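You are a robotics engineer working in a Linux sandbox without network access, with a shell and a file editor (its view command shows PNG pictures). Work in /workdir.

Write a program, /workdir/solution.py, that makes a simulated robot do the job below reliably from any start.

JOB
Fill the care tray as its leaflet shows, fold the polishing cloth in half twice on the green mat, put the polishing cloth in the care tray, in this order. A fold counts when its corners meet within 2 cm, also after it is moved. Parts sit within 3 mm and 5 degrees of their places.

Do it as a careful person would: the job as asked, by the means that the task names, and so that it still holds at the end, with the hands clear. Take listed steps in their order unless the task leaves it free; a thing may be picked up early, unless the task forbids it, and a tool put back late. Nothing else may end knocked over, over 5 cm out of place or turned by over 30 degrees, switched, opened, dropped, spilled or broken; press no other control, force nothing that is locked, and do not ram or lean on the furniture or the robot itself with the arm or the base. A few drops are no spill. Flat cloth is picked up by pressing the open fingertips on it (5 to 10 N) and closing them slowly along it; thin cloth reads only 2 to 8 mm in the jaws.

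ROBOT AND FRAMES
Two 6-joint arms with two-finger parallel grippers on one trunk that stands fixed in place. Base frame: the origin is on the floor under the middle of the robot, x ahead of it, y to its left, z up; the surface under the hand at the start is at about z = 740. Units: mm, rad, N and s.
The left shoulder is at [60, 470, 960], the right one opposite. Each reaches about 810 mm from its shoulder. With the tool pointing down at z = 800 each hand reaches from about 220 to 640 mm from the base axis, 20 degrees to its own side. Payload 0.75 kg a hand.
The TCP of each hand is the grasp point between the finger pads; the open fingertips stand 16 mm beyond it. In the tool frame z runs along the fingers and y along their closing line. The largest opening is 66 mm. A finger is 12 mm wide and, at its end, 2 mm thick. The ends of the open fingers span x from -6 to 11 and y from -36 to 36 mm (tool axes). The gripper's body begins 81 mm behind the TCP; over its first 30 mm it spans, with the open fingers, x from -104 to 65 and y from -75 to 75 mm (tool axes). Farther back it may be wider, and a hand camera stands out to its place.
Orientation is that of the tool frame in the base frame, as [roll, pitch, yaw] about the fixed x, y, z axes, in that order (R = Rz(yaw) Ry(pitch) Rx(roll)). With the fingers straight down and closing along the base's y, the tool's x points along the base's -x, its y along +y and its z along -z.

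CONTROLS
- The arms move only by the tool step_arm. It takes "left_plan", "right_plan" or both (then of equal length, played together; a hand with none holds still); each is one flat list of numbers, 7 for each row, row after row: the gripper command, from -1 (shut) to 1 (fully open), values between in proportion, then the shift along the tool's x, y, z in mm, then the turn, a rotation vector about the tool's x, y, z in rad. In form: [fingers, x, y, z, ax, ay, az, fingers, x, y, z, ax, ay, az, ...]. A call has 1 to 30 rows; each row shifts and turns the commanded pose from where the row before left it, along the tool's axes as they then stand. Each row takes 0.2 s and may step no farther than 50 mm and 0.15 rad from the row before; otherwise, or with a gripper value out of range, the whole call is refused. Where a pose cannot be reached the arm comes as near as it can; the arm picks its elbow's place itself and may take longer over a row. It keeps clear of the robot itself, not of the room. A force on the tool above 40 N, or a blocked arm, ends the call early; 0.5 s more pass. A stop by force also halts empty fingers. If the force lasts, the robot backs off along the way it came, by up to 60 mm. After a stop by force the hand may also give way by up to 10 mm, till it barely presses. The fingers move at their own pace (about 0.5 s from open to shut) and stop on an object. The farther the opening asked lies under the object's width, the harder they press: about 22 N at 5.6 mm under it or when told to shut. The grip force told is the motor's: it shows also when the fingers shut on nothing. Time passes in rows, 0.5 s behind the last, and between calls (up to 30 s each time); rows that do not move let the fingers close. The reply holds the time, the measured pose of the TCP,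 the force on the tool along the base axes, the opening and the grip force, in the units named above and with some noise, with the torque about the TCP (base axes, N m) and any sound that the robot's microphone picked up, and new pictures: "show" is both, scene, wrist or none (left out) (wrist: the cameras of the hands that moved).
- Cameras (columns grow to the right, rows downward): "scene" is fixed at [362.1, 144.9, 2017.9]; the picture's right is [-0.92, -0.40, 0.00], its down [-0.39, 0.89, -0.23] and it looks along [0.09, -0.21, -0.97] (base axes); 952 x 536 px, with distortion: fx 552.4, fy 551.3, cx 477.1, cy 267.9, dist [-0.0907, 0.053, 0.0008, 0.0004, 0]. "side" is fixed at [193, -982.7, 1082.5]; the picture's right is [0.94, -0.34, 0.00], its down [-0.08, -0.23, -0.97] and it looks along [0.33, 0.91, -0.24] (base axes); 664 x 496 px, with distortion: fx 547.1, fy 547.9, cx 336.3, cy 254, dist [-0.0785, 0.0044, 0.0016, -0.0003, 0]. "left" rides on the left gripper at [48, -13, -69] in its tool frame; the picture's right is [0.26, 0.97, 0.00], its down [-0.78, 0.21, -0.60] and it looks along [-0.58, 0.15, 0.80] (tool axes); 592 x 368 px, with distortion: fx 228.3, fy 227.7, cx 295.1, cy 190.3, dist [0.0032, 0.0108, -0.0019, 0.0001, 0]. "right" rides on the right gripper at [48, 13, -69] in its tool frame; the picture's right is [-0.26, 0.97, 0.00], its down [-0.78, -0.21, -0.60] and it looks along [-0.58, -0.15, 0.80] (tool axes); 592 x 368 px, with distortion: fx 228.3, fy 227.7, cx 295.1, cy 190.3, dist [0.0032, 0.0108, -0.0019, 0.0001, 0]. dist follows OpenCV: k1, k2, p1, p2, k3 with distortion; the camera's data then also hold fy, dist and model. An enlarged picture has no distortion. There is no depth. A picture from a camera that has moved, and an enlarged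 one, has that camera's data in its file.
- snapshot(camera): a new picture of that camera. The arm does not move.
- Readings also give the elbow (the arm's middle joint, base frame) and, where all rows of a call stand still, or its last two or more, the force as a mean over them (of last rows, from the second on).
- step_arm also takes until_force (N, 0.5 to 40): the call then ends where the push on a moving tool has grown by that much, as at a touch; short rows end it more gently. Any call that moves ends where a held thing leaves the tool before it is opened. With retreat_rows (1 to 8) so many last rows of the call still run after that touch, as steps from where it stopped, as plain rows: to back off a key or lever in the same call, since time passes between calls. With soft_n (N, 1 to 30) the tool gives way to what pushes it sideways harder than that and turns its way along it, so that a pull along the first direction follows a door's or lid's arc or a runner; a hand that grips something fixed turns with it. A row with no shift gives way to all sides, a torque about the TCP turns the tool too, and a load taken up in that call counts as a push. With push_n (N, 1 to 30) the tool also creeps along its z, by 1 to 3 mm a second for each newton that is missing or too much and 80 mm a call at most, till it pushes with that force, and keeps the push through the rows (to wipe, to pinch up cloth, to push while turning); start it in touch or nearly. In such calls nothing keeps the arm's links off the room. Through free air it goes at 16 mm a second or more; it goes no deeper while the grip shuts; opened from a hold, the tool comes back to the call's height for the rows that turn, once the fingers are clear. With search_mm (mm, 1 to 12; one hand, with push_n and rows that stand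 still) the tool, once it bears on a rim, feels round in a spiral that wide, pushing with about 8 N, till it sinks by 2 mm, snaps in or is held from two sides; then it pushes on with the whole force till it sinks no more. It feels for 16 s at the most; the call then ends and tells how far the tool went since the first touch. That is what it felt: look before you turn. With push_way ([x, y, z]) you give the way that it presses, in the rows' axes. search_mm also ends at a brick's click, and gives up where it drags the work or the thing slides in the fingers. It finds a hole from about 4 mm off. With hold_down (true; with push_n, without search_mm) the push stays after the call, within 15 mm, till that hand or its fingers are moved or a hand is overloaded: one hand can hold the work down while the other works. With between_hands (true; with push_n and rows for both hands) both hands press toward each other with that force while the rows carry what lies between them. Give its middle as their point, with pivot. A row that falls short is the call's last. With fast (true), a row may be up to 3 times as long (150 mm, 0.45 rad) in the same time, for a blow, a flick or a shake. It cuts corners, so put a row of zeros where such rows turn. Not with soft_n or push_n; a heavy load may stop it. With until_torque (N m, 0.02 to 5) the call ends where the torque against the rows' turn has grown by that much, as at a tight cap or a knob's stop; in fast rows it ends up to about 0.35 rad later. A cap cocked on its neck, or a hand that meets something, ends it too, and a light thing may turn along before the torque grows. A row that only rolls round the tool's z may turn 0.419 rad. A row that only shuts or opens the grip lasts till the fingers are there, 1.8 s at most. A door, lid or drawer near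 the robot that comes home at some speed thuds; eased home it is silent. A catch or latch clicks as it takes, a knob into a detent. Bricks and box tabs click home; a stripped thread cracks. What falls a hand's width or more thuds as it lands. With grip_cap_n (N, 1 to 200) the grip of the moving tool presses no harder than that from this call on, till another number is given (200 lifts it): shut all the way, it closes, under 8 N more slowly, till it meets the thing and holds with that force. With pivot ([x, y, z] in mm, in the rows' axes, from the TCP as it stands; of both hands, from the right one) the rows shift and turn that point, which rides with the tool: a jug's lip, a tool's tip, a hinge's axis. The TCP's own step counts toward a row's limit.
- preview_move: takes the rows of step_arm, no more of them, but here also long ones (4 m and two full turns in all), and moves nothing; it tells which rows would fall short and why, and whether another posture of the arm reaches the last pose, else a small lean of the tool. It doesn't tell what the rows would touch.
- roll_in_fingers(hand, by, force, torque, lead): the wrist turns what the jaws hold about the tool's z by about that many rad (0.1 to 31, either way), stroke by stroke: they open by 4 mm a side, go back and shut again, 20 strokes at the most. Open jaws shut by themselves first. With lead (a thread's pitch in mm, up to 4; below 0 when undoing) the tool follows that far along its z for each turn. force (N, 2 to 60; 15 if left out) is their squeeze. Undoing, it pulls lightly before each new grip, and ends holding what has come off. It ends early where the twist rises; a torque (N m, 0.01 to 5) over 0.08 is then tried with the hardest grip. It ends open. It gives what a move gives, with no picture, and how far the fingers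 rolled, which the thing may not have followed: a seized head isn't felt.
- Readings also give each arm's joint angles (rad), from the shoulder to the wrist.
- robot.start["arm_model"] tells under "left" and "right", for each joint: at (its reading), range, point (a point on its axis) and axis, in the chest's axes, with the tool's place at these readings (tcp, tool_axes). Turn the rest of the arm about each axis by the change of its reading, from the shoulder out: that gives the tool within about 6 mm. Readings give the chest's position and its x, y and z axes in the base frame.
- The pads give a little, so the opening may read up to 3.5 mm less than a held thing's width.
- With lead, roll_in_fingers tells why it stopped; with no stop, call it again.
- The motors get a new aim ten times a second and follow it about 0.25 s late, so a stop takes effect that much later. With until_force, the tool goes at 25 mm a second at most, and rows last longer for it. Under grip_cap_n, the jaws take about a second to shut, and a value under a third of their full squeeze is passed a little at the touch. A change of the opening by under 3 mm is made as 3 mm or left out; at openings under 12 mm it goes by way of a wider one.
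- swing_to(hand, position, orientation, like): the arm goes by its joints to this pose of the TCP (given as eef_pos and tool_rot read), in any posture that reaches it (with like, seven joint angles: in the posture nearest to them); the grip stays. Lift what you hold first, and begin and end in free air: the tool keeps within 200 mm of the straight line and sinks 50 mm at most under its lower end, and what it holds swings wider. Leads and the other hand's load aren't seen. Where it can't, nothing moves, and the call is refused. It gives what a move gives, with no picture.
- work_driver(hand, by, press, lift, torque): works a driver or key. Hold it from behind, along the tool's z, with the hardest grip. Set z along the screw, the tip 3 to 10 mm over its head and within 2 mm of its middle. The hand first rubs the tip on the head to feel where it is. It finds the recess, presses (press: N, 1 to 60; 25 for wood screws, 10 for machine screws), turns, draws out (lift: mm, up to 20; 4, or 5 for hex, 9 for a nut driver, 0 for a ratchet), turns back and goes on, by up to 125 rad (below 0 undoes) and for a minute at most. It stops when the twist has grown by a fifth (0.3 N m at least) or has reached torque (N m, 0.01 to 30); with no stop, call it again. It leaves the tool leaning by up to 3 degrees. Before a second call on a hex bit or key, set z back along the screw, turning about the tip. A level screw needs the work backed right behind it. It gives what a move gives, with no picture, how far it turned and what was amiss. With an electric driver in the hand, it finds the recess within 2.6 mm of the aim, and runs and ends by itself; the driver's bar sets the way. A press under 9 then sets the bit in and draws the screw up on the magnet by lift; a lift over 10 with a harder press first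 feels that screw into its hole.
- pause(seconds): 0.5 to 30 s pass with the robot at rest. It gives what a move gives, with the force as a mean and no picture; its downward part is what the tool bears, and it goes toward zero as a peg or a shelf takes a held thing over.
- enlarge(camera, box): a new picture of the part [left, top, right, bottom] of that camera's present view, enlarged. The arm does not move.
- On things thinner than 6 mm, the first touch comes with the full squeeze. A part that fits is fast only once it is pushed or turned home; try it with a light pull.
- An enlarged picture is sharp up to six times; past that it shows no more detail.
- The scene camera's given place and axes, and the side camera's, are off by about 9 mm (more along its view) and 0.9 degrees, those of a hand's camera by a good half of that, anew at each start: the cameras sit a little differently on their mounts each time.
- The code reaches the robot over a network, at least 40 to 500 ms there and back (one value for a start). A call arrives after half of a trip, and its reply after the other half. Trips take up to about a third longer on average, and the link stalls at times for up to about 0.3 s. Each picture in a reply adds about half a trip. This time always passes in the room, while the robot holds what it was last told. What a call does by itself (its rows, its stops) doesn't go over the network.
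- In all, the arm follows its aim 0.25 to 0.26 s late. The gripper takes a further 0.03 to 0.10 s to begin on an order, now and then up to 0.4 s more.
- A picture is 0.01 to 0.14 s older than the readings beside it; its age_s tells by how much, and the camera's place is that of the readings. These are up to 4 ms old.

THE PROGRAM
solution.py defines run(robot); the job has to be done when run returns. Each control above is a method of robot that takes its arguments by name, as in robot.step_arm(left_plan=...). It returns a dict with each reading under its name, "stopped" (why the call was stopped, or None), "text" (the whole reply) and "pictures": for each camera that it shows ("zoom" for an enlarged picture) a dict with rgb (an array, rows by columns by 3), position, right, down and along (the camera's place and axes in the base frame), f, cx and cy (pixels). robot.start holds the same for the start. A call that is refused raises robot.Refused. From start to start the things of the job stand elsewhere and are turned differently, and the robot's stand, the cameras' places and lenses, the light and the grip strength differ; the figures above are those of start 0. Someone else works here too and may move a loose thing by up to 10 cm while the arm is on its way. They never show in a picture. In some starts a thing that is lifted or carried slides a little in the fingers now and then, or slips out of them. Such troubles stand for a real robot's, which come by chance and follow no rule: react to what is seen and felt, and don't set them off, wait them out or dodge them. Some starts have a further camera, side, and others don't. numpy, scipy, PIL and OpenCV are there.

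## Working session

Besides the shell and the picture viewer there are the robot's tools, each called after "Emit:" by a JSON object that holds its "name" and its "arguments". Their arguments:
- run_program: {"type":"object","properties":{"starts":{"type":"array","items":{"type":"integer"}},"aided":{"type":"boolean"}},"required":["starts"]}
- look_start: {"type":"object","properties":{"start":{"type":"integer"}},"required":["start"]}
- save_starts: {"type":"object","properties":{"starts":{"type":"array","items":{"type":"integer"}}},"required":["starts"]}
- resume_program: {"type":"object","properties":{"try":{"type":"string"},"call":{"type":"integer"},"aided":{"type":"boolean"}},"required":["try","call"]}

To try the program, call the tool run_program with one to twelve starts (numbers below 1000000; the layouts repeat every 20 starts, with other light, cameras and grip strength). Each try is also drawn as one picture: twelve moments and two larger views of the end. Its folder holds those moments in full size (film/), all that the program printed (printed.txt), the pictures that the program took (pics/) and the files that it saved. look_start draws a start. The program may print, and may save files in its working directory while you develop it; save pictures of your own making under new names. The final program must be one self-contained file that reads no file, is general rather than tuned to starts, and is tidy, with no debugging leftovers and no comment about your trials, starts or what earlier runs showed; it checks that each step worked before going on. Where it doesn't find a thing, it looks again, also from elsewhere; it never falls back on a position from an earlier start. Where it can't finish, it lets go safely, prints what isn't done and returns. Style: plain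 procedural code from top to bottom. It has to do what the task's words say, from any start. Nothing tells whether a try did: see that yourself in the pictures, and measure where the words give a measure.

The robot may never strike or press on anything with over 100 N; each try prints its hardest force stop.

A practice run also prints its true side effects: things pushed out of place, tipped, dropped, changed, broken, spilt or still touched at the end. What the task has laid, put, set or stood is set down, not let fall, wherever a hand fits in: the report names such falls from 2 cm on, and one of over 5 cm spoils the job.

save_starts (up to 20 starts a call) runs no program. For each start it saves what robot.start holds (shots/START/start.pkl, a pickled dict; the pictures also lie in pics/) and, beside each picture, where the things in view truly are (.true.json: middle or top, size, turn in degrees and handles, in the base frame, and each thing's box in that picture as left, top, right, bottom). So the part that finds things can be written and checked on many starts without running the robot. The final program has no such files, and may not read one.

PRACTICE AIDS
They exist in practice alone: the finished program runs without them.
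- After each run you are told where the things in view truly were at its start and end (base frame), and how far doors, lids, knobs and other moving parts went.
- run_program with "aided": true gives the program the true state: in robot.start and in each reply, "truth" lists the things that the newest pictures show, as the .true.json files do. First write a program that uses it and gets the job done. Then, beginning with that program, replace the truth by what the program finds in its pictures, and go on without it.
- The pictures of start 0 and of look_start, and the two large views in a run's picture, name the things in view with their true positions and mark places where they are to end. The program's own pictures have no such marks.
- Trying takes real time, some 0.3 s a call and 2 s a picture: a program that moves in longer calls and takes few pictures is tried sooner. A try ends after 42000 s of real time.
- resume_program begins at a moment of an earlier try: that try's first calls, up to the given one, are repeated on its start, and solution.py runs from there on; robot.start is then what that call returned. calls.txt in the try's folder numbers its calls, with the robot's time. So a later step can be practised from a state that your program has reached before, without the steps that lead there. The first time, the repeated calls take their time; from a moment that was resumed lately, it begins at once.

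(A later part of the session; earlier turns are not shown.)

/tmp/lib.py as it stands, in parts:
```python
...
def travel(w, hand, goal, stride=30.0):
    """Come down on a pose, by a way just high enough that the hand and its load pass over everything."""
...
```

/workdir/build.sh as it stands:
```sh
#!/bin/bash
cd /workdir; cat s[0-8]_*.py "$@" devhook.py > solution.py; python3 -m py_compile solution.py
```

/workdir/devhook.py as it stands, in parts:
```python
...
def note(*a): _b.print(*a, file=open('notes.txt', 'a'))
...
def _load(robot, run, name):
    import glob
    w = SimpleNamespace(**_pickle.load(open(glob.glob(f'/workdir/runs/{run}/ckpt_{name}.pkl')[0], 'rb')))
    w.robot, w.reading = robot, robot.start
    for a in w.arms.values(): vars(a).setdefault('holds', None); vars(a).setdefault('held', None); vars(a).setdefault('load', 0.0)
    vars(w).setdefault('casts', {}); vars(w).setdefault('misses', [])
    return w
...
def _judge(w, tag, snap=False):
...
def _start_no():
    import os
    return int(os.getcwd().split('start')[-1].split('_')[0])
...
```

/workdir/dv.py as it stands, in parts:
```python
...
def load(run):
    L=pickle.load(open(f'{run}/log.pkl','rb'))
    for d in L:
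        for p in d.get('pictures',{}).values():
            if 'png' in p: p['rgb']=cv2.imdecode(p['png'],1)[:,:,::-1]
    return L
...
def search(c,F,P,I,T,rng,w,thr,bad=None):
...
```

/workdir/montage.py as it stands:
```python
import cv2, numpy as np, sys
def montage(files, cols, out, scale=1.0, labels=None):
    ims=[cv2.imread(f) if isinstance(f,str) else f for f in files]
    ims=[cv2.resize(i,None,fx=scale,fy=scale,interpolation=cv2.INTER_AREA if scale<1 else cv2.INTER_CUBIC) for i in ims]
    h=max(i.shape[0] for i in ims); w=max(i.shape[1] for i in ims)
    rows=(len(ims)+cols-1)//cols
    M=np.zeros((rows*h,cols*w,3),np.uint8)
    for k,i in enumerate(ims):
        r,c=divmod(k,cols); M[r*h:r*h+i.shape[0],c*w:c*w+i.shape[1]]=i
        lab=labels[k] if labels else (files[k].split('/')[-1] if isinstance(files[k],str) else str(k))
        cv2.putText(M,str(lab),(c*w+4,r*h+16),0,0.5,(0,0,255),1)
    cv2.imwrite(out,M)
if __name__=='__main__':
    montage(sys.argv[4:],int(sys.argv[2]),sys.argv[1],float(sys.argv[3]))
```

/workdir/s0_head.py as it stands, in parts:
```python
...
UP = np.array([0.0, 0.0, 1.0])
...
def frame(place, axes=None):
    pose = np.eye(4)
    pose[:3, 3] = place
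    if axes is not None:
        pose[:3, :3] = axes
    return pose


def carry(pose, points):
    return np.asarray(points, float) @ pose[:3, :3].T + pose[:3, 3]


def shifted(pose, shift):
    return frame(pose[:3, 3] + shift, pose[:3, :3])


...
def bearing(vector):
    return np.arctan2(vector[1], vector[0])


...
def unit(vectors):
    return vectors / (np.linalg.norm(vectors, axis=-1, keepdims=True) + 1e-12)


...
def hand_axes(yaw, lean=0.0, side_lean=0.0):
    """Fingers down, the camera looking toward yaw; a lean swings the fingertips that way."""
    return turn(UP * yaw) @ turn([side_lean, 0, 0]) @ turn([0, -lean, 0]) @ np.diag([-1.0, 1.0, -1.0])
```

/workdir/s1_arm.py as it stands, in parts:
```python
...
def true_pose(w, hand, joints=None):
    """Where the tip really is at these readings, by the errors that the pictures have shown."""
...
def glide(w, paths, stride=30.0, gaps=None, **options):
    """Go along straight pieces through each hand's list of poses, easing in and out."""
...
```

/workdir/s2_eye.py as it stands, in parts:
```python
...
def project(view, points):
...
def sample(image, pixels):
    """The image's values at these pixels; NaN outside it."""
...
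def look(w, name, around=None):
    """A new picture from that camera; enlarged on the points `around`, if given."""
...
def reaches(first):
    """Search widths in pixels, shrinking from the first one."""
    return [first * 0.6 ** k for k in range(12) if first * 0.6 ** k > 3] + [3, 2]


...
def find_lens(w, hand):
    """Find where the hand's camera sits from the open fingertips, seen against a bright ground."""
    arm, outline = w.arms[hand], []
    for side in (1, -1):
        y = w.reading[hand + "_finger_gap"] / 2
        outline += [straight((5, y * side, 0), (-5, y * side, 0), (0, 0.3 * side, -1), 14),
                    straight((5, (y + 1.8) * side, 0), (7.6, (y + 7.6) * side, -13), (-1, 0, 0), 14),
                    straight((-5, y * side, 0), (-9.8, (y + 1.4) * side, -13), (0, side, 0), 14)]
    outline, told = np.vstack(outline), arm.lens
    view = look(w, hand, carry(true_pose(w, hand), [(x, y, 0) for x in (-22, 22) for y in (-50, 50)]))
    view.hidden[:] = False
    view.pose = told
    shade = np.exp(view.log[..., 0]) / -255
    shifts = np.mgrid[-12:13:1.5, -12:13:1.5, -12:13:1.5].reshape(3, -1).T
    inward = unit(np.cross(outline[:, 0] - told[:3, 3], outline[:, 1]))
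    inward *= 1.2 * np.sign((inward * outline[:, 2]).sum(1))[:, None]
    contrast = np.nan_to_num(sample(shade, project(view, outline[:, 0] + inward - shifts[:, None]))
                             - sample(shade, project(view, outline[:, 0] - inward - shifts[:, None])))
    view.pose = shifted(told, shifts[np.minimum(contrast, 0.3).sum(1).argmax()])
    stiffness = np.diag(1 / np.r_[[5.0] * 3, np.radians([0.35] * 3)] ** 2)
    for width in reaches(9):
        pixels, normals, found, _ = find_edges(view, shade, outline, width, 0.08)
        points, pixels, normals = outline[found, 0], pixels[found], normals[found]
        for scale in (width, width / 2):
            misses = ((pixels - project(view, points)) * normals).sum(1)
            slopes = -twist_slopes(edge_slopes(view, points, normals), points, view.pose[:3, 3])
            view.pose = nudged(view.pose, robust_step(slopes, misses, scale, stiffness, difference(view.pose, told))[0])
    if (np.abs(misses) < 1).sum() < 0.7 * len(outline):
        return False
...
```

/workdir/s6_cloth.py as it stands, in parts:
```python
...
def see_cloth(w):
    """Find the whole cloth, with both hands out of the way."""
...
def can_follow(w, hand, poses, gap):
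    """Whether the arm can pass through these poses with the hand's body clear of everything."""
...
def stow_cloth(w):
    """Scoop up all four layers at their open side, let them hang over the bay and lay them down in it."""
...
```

```bash
cd /workdir && cat devhook.py q12.py p3.py d26.py rr.sh nn.sh
```

```text
# ================================================================ development only
import pickle as _pickle, time as _time, traceback as _tb
np.set_printoptions(precision=2, suppress=True, linewidth=170)
import builtins as _b
def note(*a): _b.print(*a, file=open('notes.txt', 'a'))
class _Logger:
    def __init__(s, robot):
        s._r = robot; s.start = robot.start; s.Refused = robot.Refused; s.log = [('start', {}, s._pack(robot.start))]
    def _pack(s, r):
        d = dict(r); d['pictures'] = {}
        for c, p in (r.get('pictures') or {}).items():
            p = dict(p); p['png'] = cv2.imencode('.png', p.pop('rgb')[:, :, ::-1], [cv2.IMWRITE_PNG_COMPRESSION, 1])[1]; d['pictures'][c] = p
        return d
    def __getattr__(s, name):
        def f(**kw):
            r = getattr(s._r, name)(**kw)
            if r.get('stopped') and 'as was asked' not in r['stopped']: note('   !!', len(s.log), r['stopped'][:110])
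            s.log.append((name, kw, s._pack(r))); return r
        return f
def _truth(r): return {t['name'].replace('touch up ', '').replace('filler ', '') + ('_top' if 'top' in t else ''): t for t in r.get('truth', [])}
_run = run
def run(robot):
    if getattr(robot, 'replaying', False) is True: return _run(robot)
    lg = _Logger(robot); t = _time.process_time()
    try: _run(lg)
    except Exception: _tb.print_exc()
    finally:
        _pickle.dump(lg.log, open('log.pkl', 'wb')); print('cpu', round(_time.process_time() - t, 1))
def _save(w, name):
    d = dict(vars(w)); n = len(w.robot.log) - 1 + getattr(w, 'calls0', 0); d.pop('robot'); d.pop('reading'); d['calls0'] = n
    _pickle.dump(d, open(f'ckpt_{name}.pkl', 'wb')); note('checkpoint', name, 'after call', n)
def _load(robot, run, name):
    import glob
    w = SimpleNamespace(**_pickle.load(open(glob.glob(f'/workdir/runs/{run}/ckpt_{name}.pkl')[0], 'rb')))
    w.robot, w.reading = robot, robot.start
    for a in w.arms.values(): vars(a).setdefault('holds', None); vars(a).setdefault('held', None); vars(a).setdefault('load', 0.0)
    vars(w).setdefault('casts', {}); vars(w).setdefault('misses', [])
    return w
def _snap(w, cam='scene', around=None):
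    if around is None: return call(w, 'snapshot', camera=cam)
    v = make_view(w.sidepic, cam) if cam == 'side' else w.lenses[cam]
    v.pose = v.told
    px = project(v, around); size = np.array(v.rgb.shape[1::-1]); half = size / 2 * np.clip((np.ptp(px, axis=0) / size).max(), 1 / 6, 0.9)
    mid = np.clip((px.min(0) + px.max(0)) / 2, half, size - half)
    return call(w, 'enlarge', camera=cam, box=[float(x) for x in np.r_[mid - half, mid + half]])
def _state(w, hands=HANDS):
    return ' '.join(f"{h[0]}: p{true_pose(w, h)[:3, 3].round(1)} F{np.array(w.reading[h + '_force'])} gap {w.reading[h + '_finger_gap']} {w.reading[h + '_finger_force']}" for h in hands)
def _mine(w, r, p):
    m = _truth(r).get('green mat_top'); w.true_mat = m['top'] if m else w.true_mat
    return carry(mat_pose(w), np.array(p, float) - w.true_mat + [0, 0, 2])
def _corners(w, tag=''):
    r = _snap(w, 'scene', carry(mat_pose(w), oblong((0, -100, 0), (200, 330), 2)[:, 0])); c = _truth(r).get('polishing cloth')
    if c is None: note(tag, 'cloth not seen'); return None
    C = _mine(w, r, c['own_corners']); w.hull = _mine(w, r, c['corners']); note(tag, C.round().astype(int).tolist(), 'hull', w.hull[:, :2].round().astype(int).tolist(), c['top_z'], c['lies_open']); return C
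def _side(w):
    if w.sidepic is not None: _snap(w, 'side', carry(mat_pose(w), oblong((0, -100, 50), (200, 200), 2)[:, 0]))

def _last_truth(w):
    for _, _, r in w.robot.log[::-1]:
        if r.get('pictures'): return r
def _judge(w, tag, snap=False):
    if 'truth' not in w.robot.start: return
    if snap: _snap(w, 'scene', carry(mat_pose(w), oblong((0, 0, 0), (200, 220), 2)[:, 0]))
    r = _last_truth(w); c = _truth(r).get('polishing cloth')
    if c is None: note(tag, 'cloth not seen'); return
    C = _mine(w, r, c['own_corners']); d = lambda a, b: (C[a] - C[b]).round().astype(int).tolist(); n = lambda a, b: round(float(np.linalg.norm(C[a] - C[b])))
    if tag == 'FOLD1': note(tag, 'gaps', n(0, 3), n(1, 2), d(0, 3), d(1, 2), 'top', c['top_z'])
    else: note(tag, 'worst', max(n(a, b) for a in range(4) for b in range(a)), 'from FR: NR', d(1, 2), 'NL', d(0, 2), 'FL', d(3, 2), 'top', c['top_z'])
    if tag == 'BAY': note('   hull in bay', (carry(np.linalg.inv(tray_pose(w)), _mine(w, r, c['corners']))[:, :2] - BAY_MIDDLE).round().tolist())
def _hang(w):
    if 'truth' not in w.robot.start: return
    r = _snap(w, 'scene', carry(mat_pose(w), oblong((0, 0, 80), (200, 220), 2)[:, 0])); c = _truth(r).get('polishing cloth')
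    if c is None: return
    C = _mine(w, r, c['own_corners']); note('   HANG near, far', [round(true_pose(w, h)[2, 3] - C[k, 2]) for h, k in (('left', 0), ('left', 3), ('right', 1), ('right', 2))])
def _fake(w):
    w.seated = list(PARTS); w.parts = {n: hole_pose(w, n) for n in PARTS}
    for _, _, r in w.robot.log:
        m = _truth(r).get('green mat_top')
        if m: w.true_mat = m['top']

def _film(w, hand):
    if not getattr(w, 'film', False): return
    p = true_pose(w, hand)[:3, 3]; note('   film', _state(w, [hand]))
    _snap(w, 'side', np.array([p + (x, y, z) for x in (-110, 110) for y in (-60, 60) for z in (min(-90, 730 - p[2]), 50)])); _snap(w, hand); _judge(w, '   now')
def _sidepic(w):
    import json
    d = json.load(open('/workdir/runs/033_start12/pics/000_side.json')); L = _pickle.load(open('/workdir/runs/033_start12/log.pkl', 'rb'))
    p = dict(L[0][2]['pictures']['side']); p['rgb'] = cv2.imdecode(p['png'], 1); w.sidepic = p; w.film = True

def _start_no():
    import os
    return int(os.getcwd().split('start')[-1].split('_')[0])
def _own(w):
    r = _snap(w, 'scene', carry(mat_pose(w), oblong((-60, 0, 0), (140, 200), 2)[:, 0])); c = _truth(r).get('polishing cloth')
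    return _mine(w, r, c['own_corners'])

def _close(w, hand):
    if getattr(w, 'close', False): look(w, hand, carry(true_pose(w, hand), [(x, y, 0) for x in (-25, 25) for y in (-45, 45)]))

_PEEKS = []
def _peek(w, hand, edge, inward, v):
    _PEEKS.append((edge, inward, v.pose, v.focal, v.centre, v.rgb, v.hidden, w.casts[hand])); _pickle.dump(_PEEKS, open('peeks.pkl', 'wb'))
def _shot(w, hand):
    look(w, hand, carry(true_pose(w, hand), [(x, y, z) for x in (-25, 25) for y in (-70, 70) for z in (-10, 40)]))
def _limit(w):
    T = _truth(w.robot.start); m = w.true_mat; lim = 99
    for n, t in T.items():
        if n in PARTS and t['centre'][0] < m[0] + 25 + max(0, 467 - m[0]) - 30 + t['size'][0] / 2: lim = min(lim, t['centre'][1] - t['size'][0] / 2 - 5 - (m[1] + 150))
    w.pull_limit = lim; note('pull limit', lim)
def run(robot):
    w = begin(robot)
    survey(w); _fake(w); _limit(w); _save(w, 'survey')
    fold_first(w); _save(w, 'fold1')
    w.close = False
    fold_second(w); _save(w, 'fold2')
    w.close = False
    stow_cloth(w)
    _snap(w, 'scene', carry(tray_pose(w), oblong((56, 0, 20), (110, 110), 2)[:, 0]))

def run(robot):
    w = begin(robot)
    survey(w); _save(w, 'survey')
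    for name in PARTS:
        persist(w, name, bring_to_tray, name)
        _save(w, name.replace(' ', '_'))
    look_over(w); _save(w, 'parts')
import pickle,glob,sys,numpy as np,cv2
from montage import montage
np.set_printoptions(precision=2,suppress=True,linewidth=200)
src=''.join(open(f).read() for f in sorted(glob.glob('s[0-8]_*.py'))).replace("    if (np.abs(misses) < 1).sum() < 0.7 * len(outline):","    dbg(view, outline, misses, told, shifts[np.minimum(contrast, 0.3).sum(1).argmax()])\n    if (np.abs(misses) < 1).sum() < 0.7 * len(outline):"); exec(src)
note=lambda *a:None
def unpack(r):
    r=dict(r); r['pictures']={c:dict(p,rgb=cv2.imdecode(p['png'],1)[:,:,::-1]) for c,p in r['pictures'].items()}; return r
ims=[]
def dbg(view,outline,misses,told,first):
    print('  ',len(outline),len(misses),(np.abs(misses)<1).sum(),first,difference(view.pose,told)*[1,1,1,57,57,57])
    im=view.rgb[:,:,::-1].copy()
    for p in project(view,outline[:,0]): cv2.circle(im,tuple(int(v) for v in p),1,(0,0,255),-1)
    ims.append(im)
for d in sorted(glob.glob(f'runs/{sys.argv[1]}*/log.pkl')):
    L=pickle.load(open(d,'rb')); w=begin(SimpleNamespace(start=unpack(L[0][2]))); print(d)
    for hand in HANDS:
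        k=next((i for i,(n,kw,r) in enumerate(L) if n=='enlarge' and kw['camera']==hand),None)
        if k is None: continue
        w.robot=SimpleNamespace(enlarge=lambda **kw:unpack(L[k][2])); w.reading=L[k-1][2]
        find_lens(w,hand)
montage(ims[-2:],2,'v/b.png')
#!/bin/bash
# compact cloth summary of a run
cd /workdir; ./nn.sh 'FOLD1 g|fold 2:|jog|swept|lifted|FOLD2|BAY|!! .*force|failed|SETBACK' $1 | sed -E 's/ top [0-9.]+//; s/from FR: //; s/ length [0-9]+//; s/\] \[[-0-9. ]+\] -?[0-9.]+$/]/; s/(FOLD1 gaps [0-9]+ [0-9]+).*/\1/; s/, /,/g; s/  +/ /g; s/== runs\//\n/' | tr '\n' ' ' | sed -E 's/ +([0-9]{3}_start)/\n\1/g; s/ (FOLD2|BAY)/\n      \1/g'; echo
#!/bin/bash
# notes of the newest run (all its starts), filtered by an optional pattern
cd /workdir; n=$(ls runs | tail -1 | cut -d_ -f1); for d in runs/${2:-$n}_*; do echo "== $d"; grep -E "${1:-.}" $d/notes.txt | cut -c1-190; grep -E "Error|Stuck|Setback|not done" $d/printed.txt | cut -c1-160; done
```

```bash
cd /workdir
python3 - <<'EOF'
import re
s=open('s2_eye.py').read()
old=s[s.index('    view = look(w, hand, carry(true_pose(w, hand), [(x, y, 0) for x in (-22, 22)'):s.index('    for width in reaches(9):')]
new='''    view = look(w, hand, carry(true_pose(w, hand), [(x, y, 0) for x in (-28, 28) for y in (-58, 58)]))
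    view.hidden[:] = False
    view.pose = told
    shade = np.exp(view.log[..., 0]) / -255
    shifts = np.mgrid[-21:22:1.5, -21:22:1.5, -21:22:1.5].reshape(3, -1).T
    inward = unit(np.cross(outline[:, 0] - told[:3, 3], outline[:, 1]))
    inward *= 1.2 * np.sign((inward * outline[:, 2]).sum(1))[:, None]
    contrast = np.nan_to_num(sample(shade, project(view, outline[:, 0] + inward - shifts[:, None]))
                             - sample(shade, project(view, outline[:, 0] - inward - shifts[:, None])))
    view.pose = shifted(told, shifts[np.minimum(contrast, 0.3).sum(1).argmax()])
    stiffness = np.diag(1 / np.r_[[7.0] * 3, np.radians([0.35] * 3)] ** 2)
'''
s=s.replace(old,new); open('s2_eye.py','w').write(s)
EOF
ls runs | grep -E '^07[5-8]' | tr '\n' ' '; time python3 d26.py 076_start1
```

```text
075_start100 075_start101 075_start102 075_start103 075_start106 075_start107 075_start108 075_start109 075_start110 075_start111 075_start113 075_start115 076_start120 076_start121 076_start122 076_start123 076_start125 076_start126 076_start127 076_start129 076_start130 076_start133 076_start136 076_start138 077_start125 078_start125 runs/076_start120/log.pkl
   84 84 84 [-6.   1.5  3. ] [-5.91  1.45  2.57  0.14 -0.09 -0.69]
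   84 84 84 [-1.5  1.5  1.5] [-0.88  2.28  2.02  0.11 -0.11 -0.09]
runs/076_start121/log.pkl
   84 84 84 [-6.   1.5 -6. ] [-4.69  0.83 -8.39 -0.32 -0.13  0.32]
   84 84 84 [ 0.   0.  -1.5] [ 0.77  0.31 -3.25  0.03  0.03 -0.17]
runs/076_start122/log.pkl
   84 84 84 [ 3.  -1.5 -6. ] [ 2.89 -1.25 -5.22 -0.12 -0.03  0.13]
   84 84 84 [-1.5  1.5  4.5] [-0.63  1.29  3.86  0.02 -0.18 -0.23]
runs/076_start123/log.pkl
   84 84 84 [-1.5 -1.5  6. ] [-1.36 -1.69  6.84 -0.15  0.06 -0.01]
   84 82 82 [4.5 0.  6. ] [ 3.99  0.66  7.41  0.16 -0.1   0.1 ]
runs/076_start125/log.pkl
   84 84 84 [ 4.5  0.  -6. ] [ 4.8  -0.61 -6.05  0.27 -0.   -0.59]
   84 84 84 [1.5 0.  4.5] [ 2.2  -0.32  2.77 -0.09  0.08  0.21]
runs/076_start126/log.pkl
   84 81 81 [6. 6. 3.] [ 4.69  6.28  3.82 -0.14  0.07  0.05]
   84 84 84 [3.  0.  1.5] [ 3.5   0.81  0.98  0.09 -0.02  0.  ]
runs/076_start127/log.pkl
   84 84 84 [ 6.  -1.5 -7.5] [ 6.24 -2.1  -6.72 -0.    0.01 -0.1 ]
   84 84 84 [ 4.5 -3.  -3. ] [ 5.09 -2.75 -2.71  0.03 -0.14  0.25]
runs/076_start129/log.pkl
   84 83 83 [3.  0.  4.5] [ 3.37 -0.54  5.94 -0.03 -0.06 -0.06]
   84 84 84 [ 7.5 -1.5 -4.5] [ 7.6  -1.43 -4.34  0.03  0.03  0.18]
runs/076_start130/log.pkl
   84 79 79 [3.  7.5 1.5] [ 1.98  6.94  3.88  0.02 -0.03 -0.5 ]
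   84 84 84 [-1.5 -4.5 -1.5] [-0.24 -3.73 -2.08  0.1  -0.25  0.09]
runs/076_start133/log.pkl
   84 84 84 [-1.5 -1.5 -9. ] [-1.17 -1.08 -7.35 -0.22 -0.33  0.23]
   84 84 84 [ 0.  -6.  -1.5] [-0.48 -5.27 -0.85  0.14  0.05  0.16]
runs/076_start136/log.pkl
   84 84 84 [-10.5   3.    4.5] [-9.14  2.75  2.85  0.02 -0.12 -0.02]
   84 84 84 [ 6.   0.  -7.5] [  7.62   0.32 -10.65  -0.22  -0.04   0.43]
runs/076_start138/log.pkl
   84 84 84 [  3.   -3.  -10.5] [  3.61  -3.24 -11.56   0.02  -0.03  -0.19]
   84 84 84 [15.  -1.5 -9. ] [15.61 -1.57 -9.62 -0.04  0.03  0.28]
real	0m11.201s
user	0m9.377s
sys	0m1.645s
```

```bash
cd /workdir && ./nn.sh 'FOLD|fold 2|BAY|lifted|laid' 076 | cut -c1-120 | sed -E 's/ top [0-9.]+//; s/from FR: //' | tr '\n' ' ' | sed -E 's/== runs\//\n/g; s/  +/ /g; s/, /,/g'
```

```text
076_start120 FOLD1 gaps 4 2 [-3,2,-1] [1,0,-2] fold 2: right lean 24 tilt 0 pull 0 length 290 lifted 4.6 28 laid [ 1. -3. 0.] 4.6 FOLD2 worst 17 NR [1,0,-2] NL [-5,3,14] FL [-2,-3,4] lifted 4.2 8 BAY worst 12 NR [-1,1,-2] NL [4,-7,5] FL [4,-9,1] 
076_start121 FOLD1 gaps 2 2 [-1,0,-2] [1,-1,-2] fold 2: left lean 0 tilt 36 pull 30 length 290 lifted 2.7 27 FOLD1 gaps 10 7 [-3,-8,5] [-1,-7,-1] laid [-2. 4. -4.] 2.7 FOLD2 worst 27 NR [-2,-7,-1] NL [-10,-4,16] FL [-5,-26,1] lifted 4.9 26 BAY worst 28 NR [-5,-3,-2] NL [2,-12,5] FL [1,-28,1] 
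076_start122 FOLD1 gaps 1 2 [-1,0,-1] [0,0,-2] fold 2: left lean 0 tilt 12 pull 60 length 290 lifted 4.7 27 FOLD1 gaps 2 2 [0,0,-2] [-1,0,-2] laid [ 0. 1. -3.] 4.7 FOLD2 worst 15 NR [-1,0,-2] NL [-8,4,11] FL [-7,-1,5] lifted 3.6 27 BAY worst 8 NR [-3,0,-2] NL [-3,-4,5] FL [-3,-6,2] 
076_start123 FOLD1 gaps 2 4 [0,-1,-2] [-3,-2,-1] fold 2: left lean 0 tilt 6 pull 30 length 288 lifted 4.0 34 FOLD1 gaps 3 5 [1,-3,-1] [-2,-5,-1] laid [ 3. 2. -2.] 4.0 FOLD2 worst 16 NR [-1,-4,-1] NL [-2,6,9] FL [-5,-10,7] lifted 3.6 33 BAY worst 15 NR [-3,1,-2] NL [5,6,5] FL [-2,-7,3] 
076_start125 FOLD1 gaps 23 5 [-22,6,0] [1,5,-2] fold 2: left lean 0 tilt 12 pull 60 length 291 lifted 4.1 23 FOLD1 gaps 23 4 [-18,-14,0] [0,3,-2] laid [-1. 6. -5.] 4.0 FOLD2 worst 46 NR [-1,3,-2] NL [-37,16,23] FL [-9,-5,6] lifted 4.0 23 BAY worst 29 NR [-1,7,-2] NL [-23,8,16] FL [-4,0,4] 
076_start126 FOLD1 gaps 5 5 [-4,3,-1] [3,4,-1] fold 2: left lean 0 tilt 24 pull 30 length 290 lifted 3.7 24 FOLD1 gaps 15 3 [-15,-2,1] [2,-1,-2] laid [ 2. 2. -1.] 3.7 FOLD2 worst 23 NR [2,-1,-2] NL [-15,-2,13] FL [-7,-9,3] lifted 3.7 24 BAY worst 14 NR [1,2,-2] NL [-5,-6,6] FL [-3,-11,2] 
076_start127 FOLD1 gaps 2 2 [1,-2,-1] [-1,-2,-1] fold 2: left lean 0 tilt 18 pull 0 length 289 lifted 7.3 14 laid [-1. -0. -1.] 7.3 FOLD2 worst 22 NR [-1,-3,-2] NL [-21,2,5] FL [-14,-13,5] lifted 3.7 33 BAY worst 22 NR [-15,-16,0] NL [-9,-9,7] FL [-11,-17,2] 
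076_start129 FOLD1 gaps 2 2 [-1,1,-1] [-1,0,-2] fold 2: left lean 0 tilt 18 pull 60 length 289 lifted 4.2 33 FOLD1 gaps 1 2 [1,0,-1] [0,-1,-2] laid [1. 0. 0.] 4.2 FOLD2 worst 14 NR [0,-1,-2] NL [-8,-8,7] FL [-7,-12,2] lifted 3.5 33 BAY worst 11 NR [-1,2,-2] NL [-5,-5,3] FL [-5,-8,1] 
076_start130 FOLD1 gaps 2 2 [-2,0,-1] [-1,-1,-1] fold 2: left lean 0 tilt 0 pull 60 length 287 lifted 4.3 33 FOLD1 gaps 3 3 [2,-2,-2] [-1,-3,-1] laid [ 1. 2. -2.] 4.3 FOLD2 worst 19 NR [-1,-3,-1] NL [-15,3,11] FL [-14,-3,4] lifted 6.5 12 BAY worst 17 NR [-4,-2,-1] NL [-12,2,12] FL [-12,-2,8] 
076_start133 FOLD1 gaps 3 2 [0,-2,-2] [-1,-2,-1] fold 2: left lean 0 tilt 18 pull 90 length 289 lifted 4.6 31 FOLD1 gaps 1 2 [-1,0,-1] [-1,-2,-1] laid [1. 1. 1.] 4.4 FOLD2 worst 9 NR [-1,-2,-1] NL [-5,-2,7] FL [-2,-7,4] lifted 3.7 31 BAY worst 9 NR [-2,3,-2] NL [3,1,4] FL [4,-2,2] 
076_start136 FOLD1 gaps 2 2 [2,-1,-1] [-1,-2,-1] fold 2: left lean 0 tilt 12 pull 60 length 289 lifted 4.7 29 FOLD1 gaps 31 4 [10,-29,0] [-1,-3,-2] laid [ 2. 3. -3.] 4.3 FOLD2 worst 21 NR [-1,-3,-2] NL [-6,9,15] FL [-10,-5,2] lifted 3.6 29 BAY worst 16 NR [-1,3,-2] NL [2,9,12] FL [-2,0,2] 
076_start138 raise Stuck(f"the {hand} fingertips could not be made out") <run_path>.Stuck: the right fingertips could not be made out grep: runs/076_start138/notes.txt: No such file or directory
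```

```bash
cd /workdir && cat ff.py; ls runs/076_start126/pics | tail -12; ls runs/076_start126; grep -n "checkpoint" runs/076_start126/notes.txt; df -h /workdir | tail -1; nproc; free -g | head -2
```

```text
import sys,pickle,cv2,glob
from montage import montage
# ff.py run starts(comma) cam idx(comma, counted from the end) cols height
run,starts,cam,idx=sys.argv[1],sys.argv[2].split(','),sys.argv[3],[int(k) for k in sys.argv[4].split(',')]; H=int(sys.argv[6]); ims=[]
for s in starts:
    L=pickle.load(open(f'runs/{run}_start{s}/log.pkl','rb'))
    Z=[r for n,kw,r in L if n=='enlarge' and kw['camera'] in cam.split(',')]
    for k in idx:
        im=cv2.imdecode(list(Z[k]['pictures'].values())[0]['png'],1); im=cv2.resize(im,None,fx=H/im.shape[0],fy=H/im.shape[0],interpolation=cv2.INTER_AREA)
        W=int(H*float(sys.argv[7]) if len(sys.argv)>7 else H*1.3); im=im[:,max(0,(im.shape[1]-W)//2):][:,:W].copy(); cv2.putText(im,'s'+s,(30,16),0,.55,(255,255,255),2); ims.append(im)
montage(ims,int(sys.argv[5]),'v/a.png')
123_scene.json
123_scene.png
124_zoom.json
124_zoom.png
125_zoom.json
125_zoom.png
142_scene.json
142_scene.png
143_zoom.json
143_zoom.png
144_zoom.json
144_zoom.png
calls.txt
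ckpt_fold1.pkl
ckpt_fold2.pkl
ckpt_survey.pkl
film
film.png
log.pkl
notes.txt
pics
printed.txt
solution.py
2:checkpoint survey after call 50
17:checkpoint fold1 after call 73
34:checkpoint fold2 after call 97
/dev/vda        252G   11G   71G  14% /
2
               total        used        free      shared  buff/cache   available
Mem:               3           0           3           0           0           3
```

```bash
cd /workdir && python3 - <<'EOF'
import pickle,cv2
from montage import montage
ims=[]
for s in (120,126,136,130,122,133):
    L=pickle.load(open(f'runs/076_start{s}/log.pkl','rb'))
    Z=[r for n,kw,r in L if n=='enlarge' and kw['camera']=='scene']
    im=cv2.imdecode(list(Z[-4]['pictures'].values())[0]['png'],1); im=im[:,200:760].copy(); im=cv2.resize(im,None,fx=.75,fy=.75,interpolation=cv2.INTER_AREA); cv2.putText(im,f's{s}',(30,16),0,.55,(255,255,255),2); ims.append(im)
montage(ims,3,'v/a.png')
EOF
```

```text
(no output)
```

View /workdir/v/a.png

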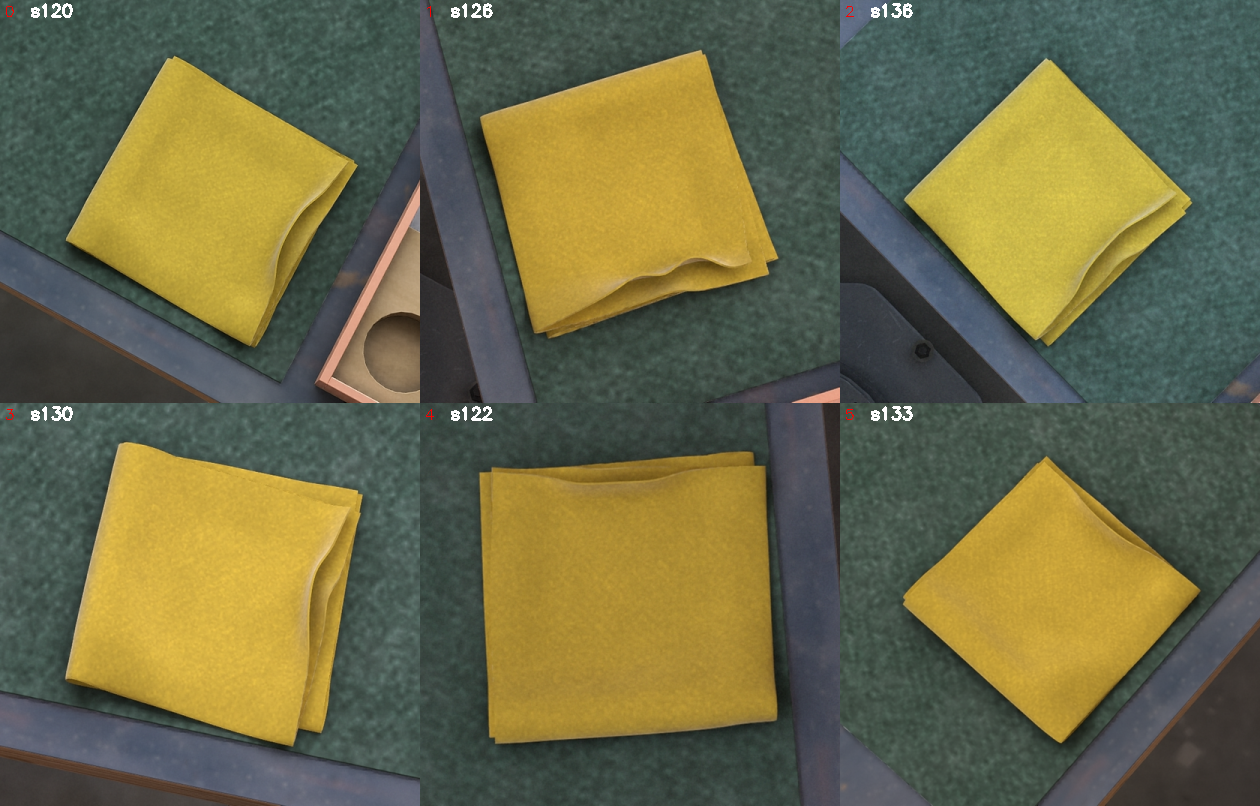

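```bash
cd /workdir
cat > q15.py <<'EOF'
def brush(w, z, along=0, gap=3.0):
    edge, inward = w.lower_edge
    edge = edge + along * np.cross(inward, UP)
    for lean in np.radians([0, 6, 12, 18, 24, 30, 38]):
        axes = hand_axes(bearing(inward) - np.pi / 2, lean)
        poses = [frame(edge + inward * a + UP * h, axes) for a, h in ((62, 30), (55, z + 3), (35, z), (-12, z), (-16, 40))]
        if can_follow(w, 'right', poses, 10): break
    w.arms['right'].gap = gap
    travel(w, 'right', poses[0])
    glide(w, {'right': poses[1:3]}, 6); note('  at', ((true_pose(w, 'right') - poses[2])[:3, 3]).round(1))
    glide(w, {'right': poses[3:4]}, 6); note('  at', ((true_pose(w, 'right') - poses[3])[:3, 3]).round(1))
    glide(w, {'right': poses[4:]}, 8)
def run(robot):
    w = _load(robot, f'076_start{_start_no()}', 'fold2')
    see_cloth(w); _judge(w, 'FOLD2')
    for z, along in ((13, 0), (9, 0), (9, 40)):
        brush(w, z, along); see_cloth(w); _judge(w, f'FOLD2 brushed {z} {along}')
    stow_cloth(w)
EOF
./build.sh q15.py; for s in 120 126 136 130; do grep "checkpoint fold2" runs/076_start$s/notes.txt; done
```

```text
checkpoint fold2 after call 87
checkpoint fold2 after call 97
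checkpoint fold2 after call 85
checkpoint fold2 after call 94
```

Emit:
{"name": "resume_program", "arguments": {"try": "076_start126", "call": 97, "aided": true}}

```text
start 126: the program ran to its end; ended at 320 s after 42 calls; force stops 0; side effects: none; picture: runs/079_start126/film.png
truly, at the start (base frame, mm): polish tin middle [363.0, 207.0, 758.0], turned -30.0 degrees; oil bottle middle [640.0, 254.0, 784.0], turned -147.0 degrees; wax brush middle [442.0, 289.0, 781.0], turned -5.0 degrees; beech touch up pen middle [500.0, 220.0, 792.0], turned -90.0 degrees; white touch up pen middle [500.0, 300.0, 792.0], turned -90.0 degrees; beech filler stick middle [389.0, 284.0, 770.0], turned 134.0 degrees; white filler stick middle [299.0, 235.0, 770.0], turned 4.0 degrees; polishing cloth middle [462.0, 0.0, 744.0], its own corners [[311.0, 129.0, 743.0], [326.0, -149.0, 743.0], [612.0, -120.0, 743.0], [600.0, 136.0, 743.0]], 94% lying open; green mat top [470.0, -15.0, 742.0], turned -90.0 degrees; care tray top [526.0, -320.0, 744.0], turned -90.0 degrees; care tray middle [470.0, -320.0, 755.0], turned -90.0 degrees
truly, at the end (base frame, mm): polish tin middle [363.0, 207.0, 758.0], turned -30.0 degrees; oil bottle middle [640.0, 254.0, 784.0], turned -147.0 degrees; wax brush middle [442.0, 289.0, 781.0], turned -5.0 degrees; beech touch up pen middle [500.0, 220.0, 792.0], turned -90.0 degrees; white touch up pen middle [500.0, 300.0, 792.0], turned -90.0 degrees; beech filler stick middle [389.0, 284.0, 770.0], turned 134.0 degrees; white filler stick middle [299.0, 235.0, 770.0], turned 4.0 degrees; polishing cloth middle [527.0, -335.0, 750.0], its own corners [[583.0, -413.0, 748.0], [595.0, -389.0, 745.0], [593.0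, -392.0, 746.0], [582.0, -418.0, 746.0]], 27% lying open; green mat top [470.0, -15.0, 742.0], turned -90.0 degrees; care tray top [526.0, -320.0, 744.0], turned -90.0 degrees; riser side middle [365.0, -630.0, 780.0], turned 90.0 degrees; riser divider middle [435.0, -630.0, 780.0], turned 90.0 degrees; riser side middle [505.0, -630.0, 780.0], turned 90.0 degrees; care tray middle [470.0, -320.0, 755.0], turned -90.0 degrees; small drawer box middle [570.0, 580.0, 762.0], turned -90.0 degrees
cpu 2.1
```

Emit:
{"name": "resume_program", "arguments": {"try": "076_start136", "call": 85, "aided": true}}

```text
start 136: the program ran to its end; ended at 320 s after 43 calls; force stops 0; side effects: none; picture: runs/080_start136/film.png
truly, at the start (base frame, mm): polish tin middle [367.0, 373.0, 758.0], turned 59.0 degrees; oil bottle middle [636.0, 326.0, 784.0], turned 17.0 degrees; wax brush middle [593.0, 218.0, 781.0], turned -108.0 degrees; beech touch up pen middle [500.0, 220.0, 792.0], turned -90.0 degrees; white touch up pen middle [500.0, 300.0, 792.0], turned -90.0 degrees; beech filler stick middle [320.0, 290.0, 770.0], turned 153.0 degrees; white filler stick middle [435.0, 240.0, 770.0], turned 122.0 degrees; polishing cloth middle [474.0, -17.0, 744.0], its own corners [[310.0, 94.0, 743.0], [356.0, -180.0, 743.0], [636.0, -119.0, 743.0], [595.0, 134.0, 743.0]], 94% lying open; green mat top [470.0, -15.0, 742.0], turned -90.0 degrees; care tray top [526.0, -320.0, 744.0], turned -90.0 degrees; care tray middle [470.0, -320.0, 755.0], turned -90.0 degrees
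truly, at the end (base frame, mm): polish tin middle [367.0, 373.0, 758.0], turned 59.0 degrees; oil bottle middle [636.0, 326.0, 784.0], turned 17.0 degrees; wax brush middle [593.0, 218.0, 781.0], turned -108.0 degrees; beech touch up pen middle [500.0, 220.0, 792.0], turned -90.0 degrees; white touch up pen middle [500.0, 300.0, 792.0], turned -90.0 degrees; beech filler stick middle [320.0, 290.0, 770.0], turned 153.0 degrees; white filler stick middle [435.0, 240.0, 770.0], turned 122.0 degrees; polishing cloth middle [523.0, -320.0, 749.0], its own corners [[592.0, -379.0, 760.0], [591.0, -388.0, 745.0], [593.0, -388.0, 746.0], [587.0, -387.0, 752.0]], 26% lying open; green mat top [470.0, -15.0, 742.0], turned -90.0 degrees; care tray top [526.0, -320.0, 744.0], turned -90.0 degrees; riser side middle [365.0, -630.0, 780.0], turned 90.0 degrees; riser divider middle [435.0, -630.0, 780.0], turned 90.0 degrees; riser side middle [505.0, -630.0, 780.0], turned 90.0 degrees; care tray middle [470.0, -320.0, 755.0], turned -90.0 degrees; small drawer box middle [570.0, 580.0, 762.0], turned -90.0 degrees
cpu 2.0
```

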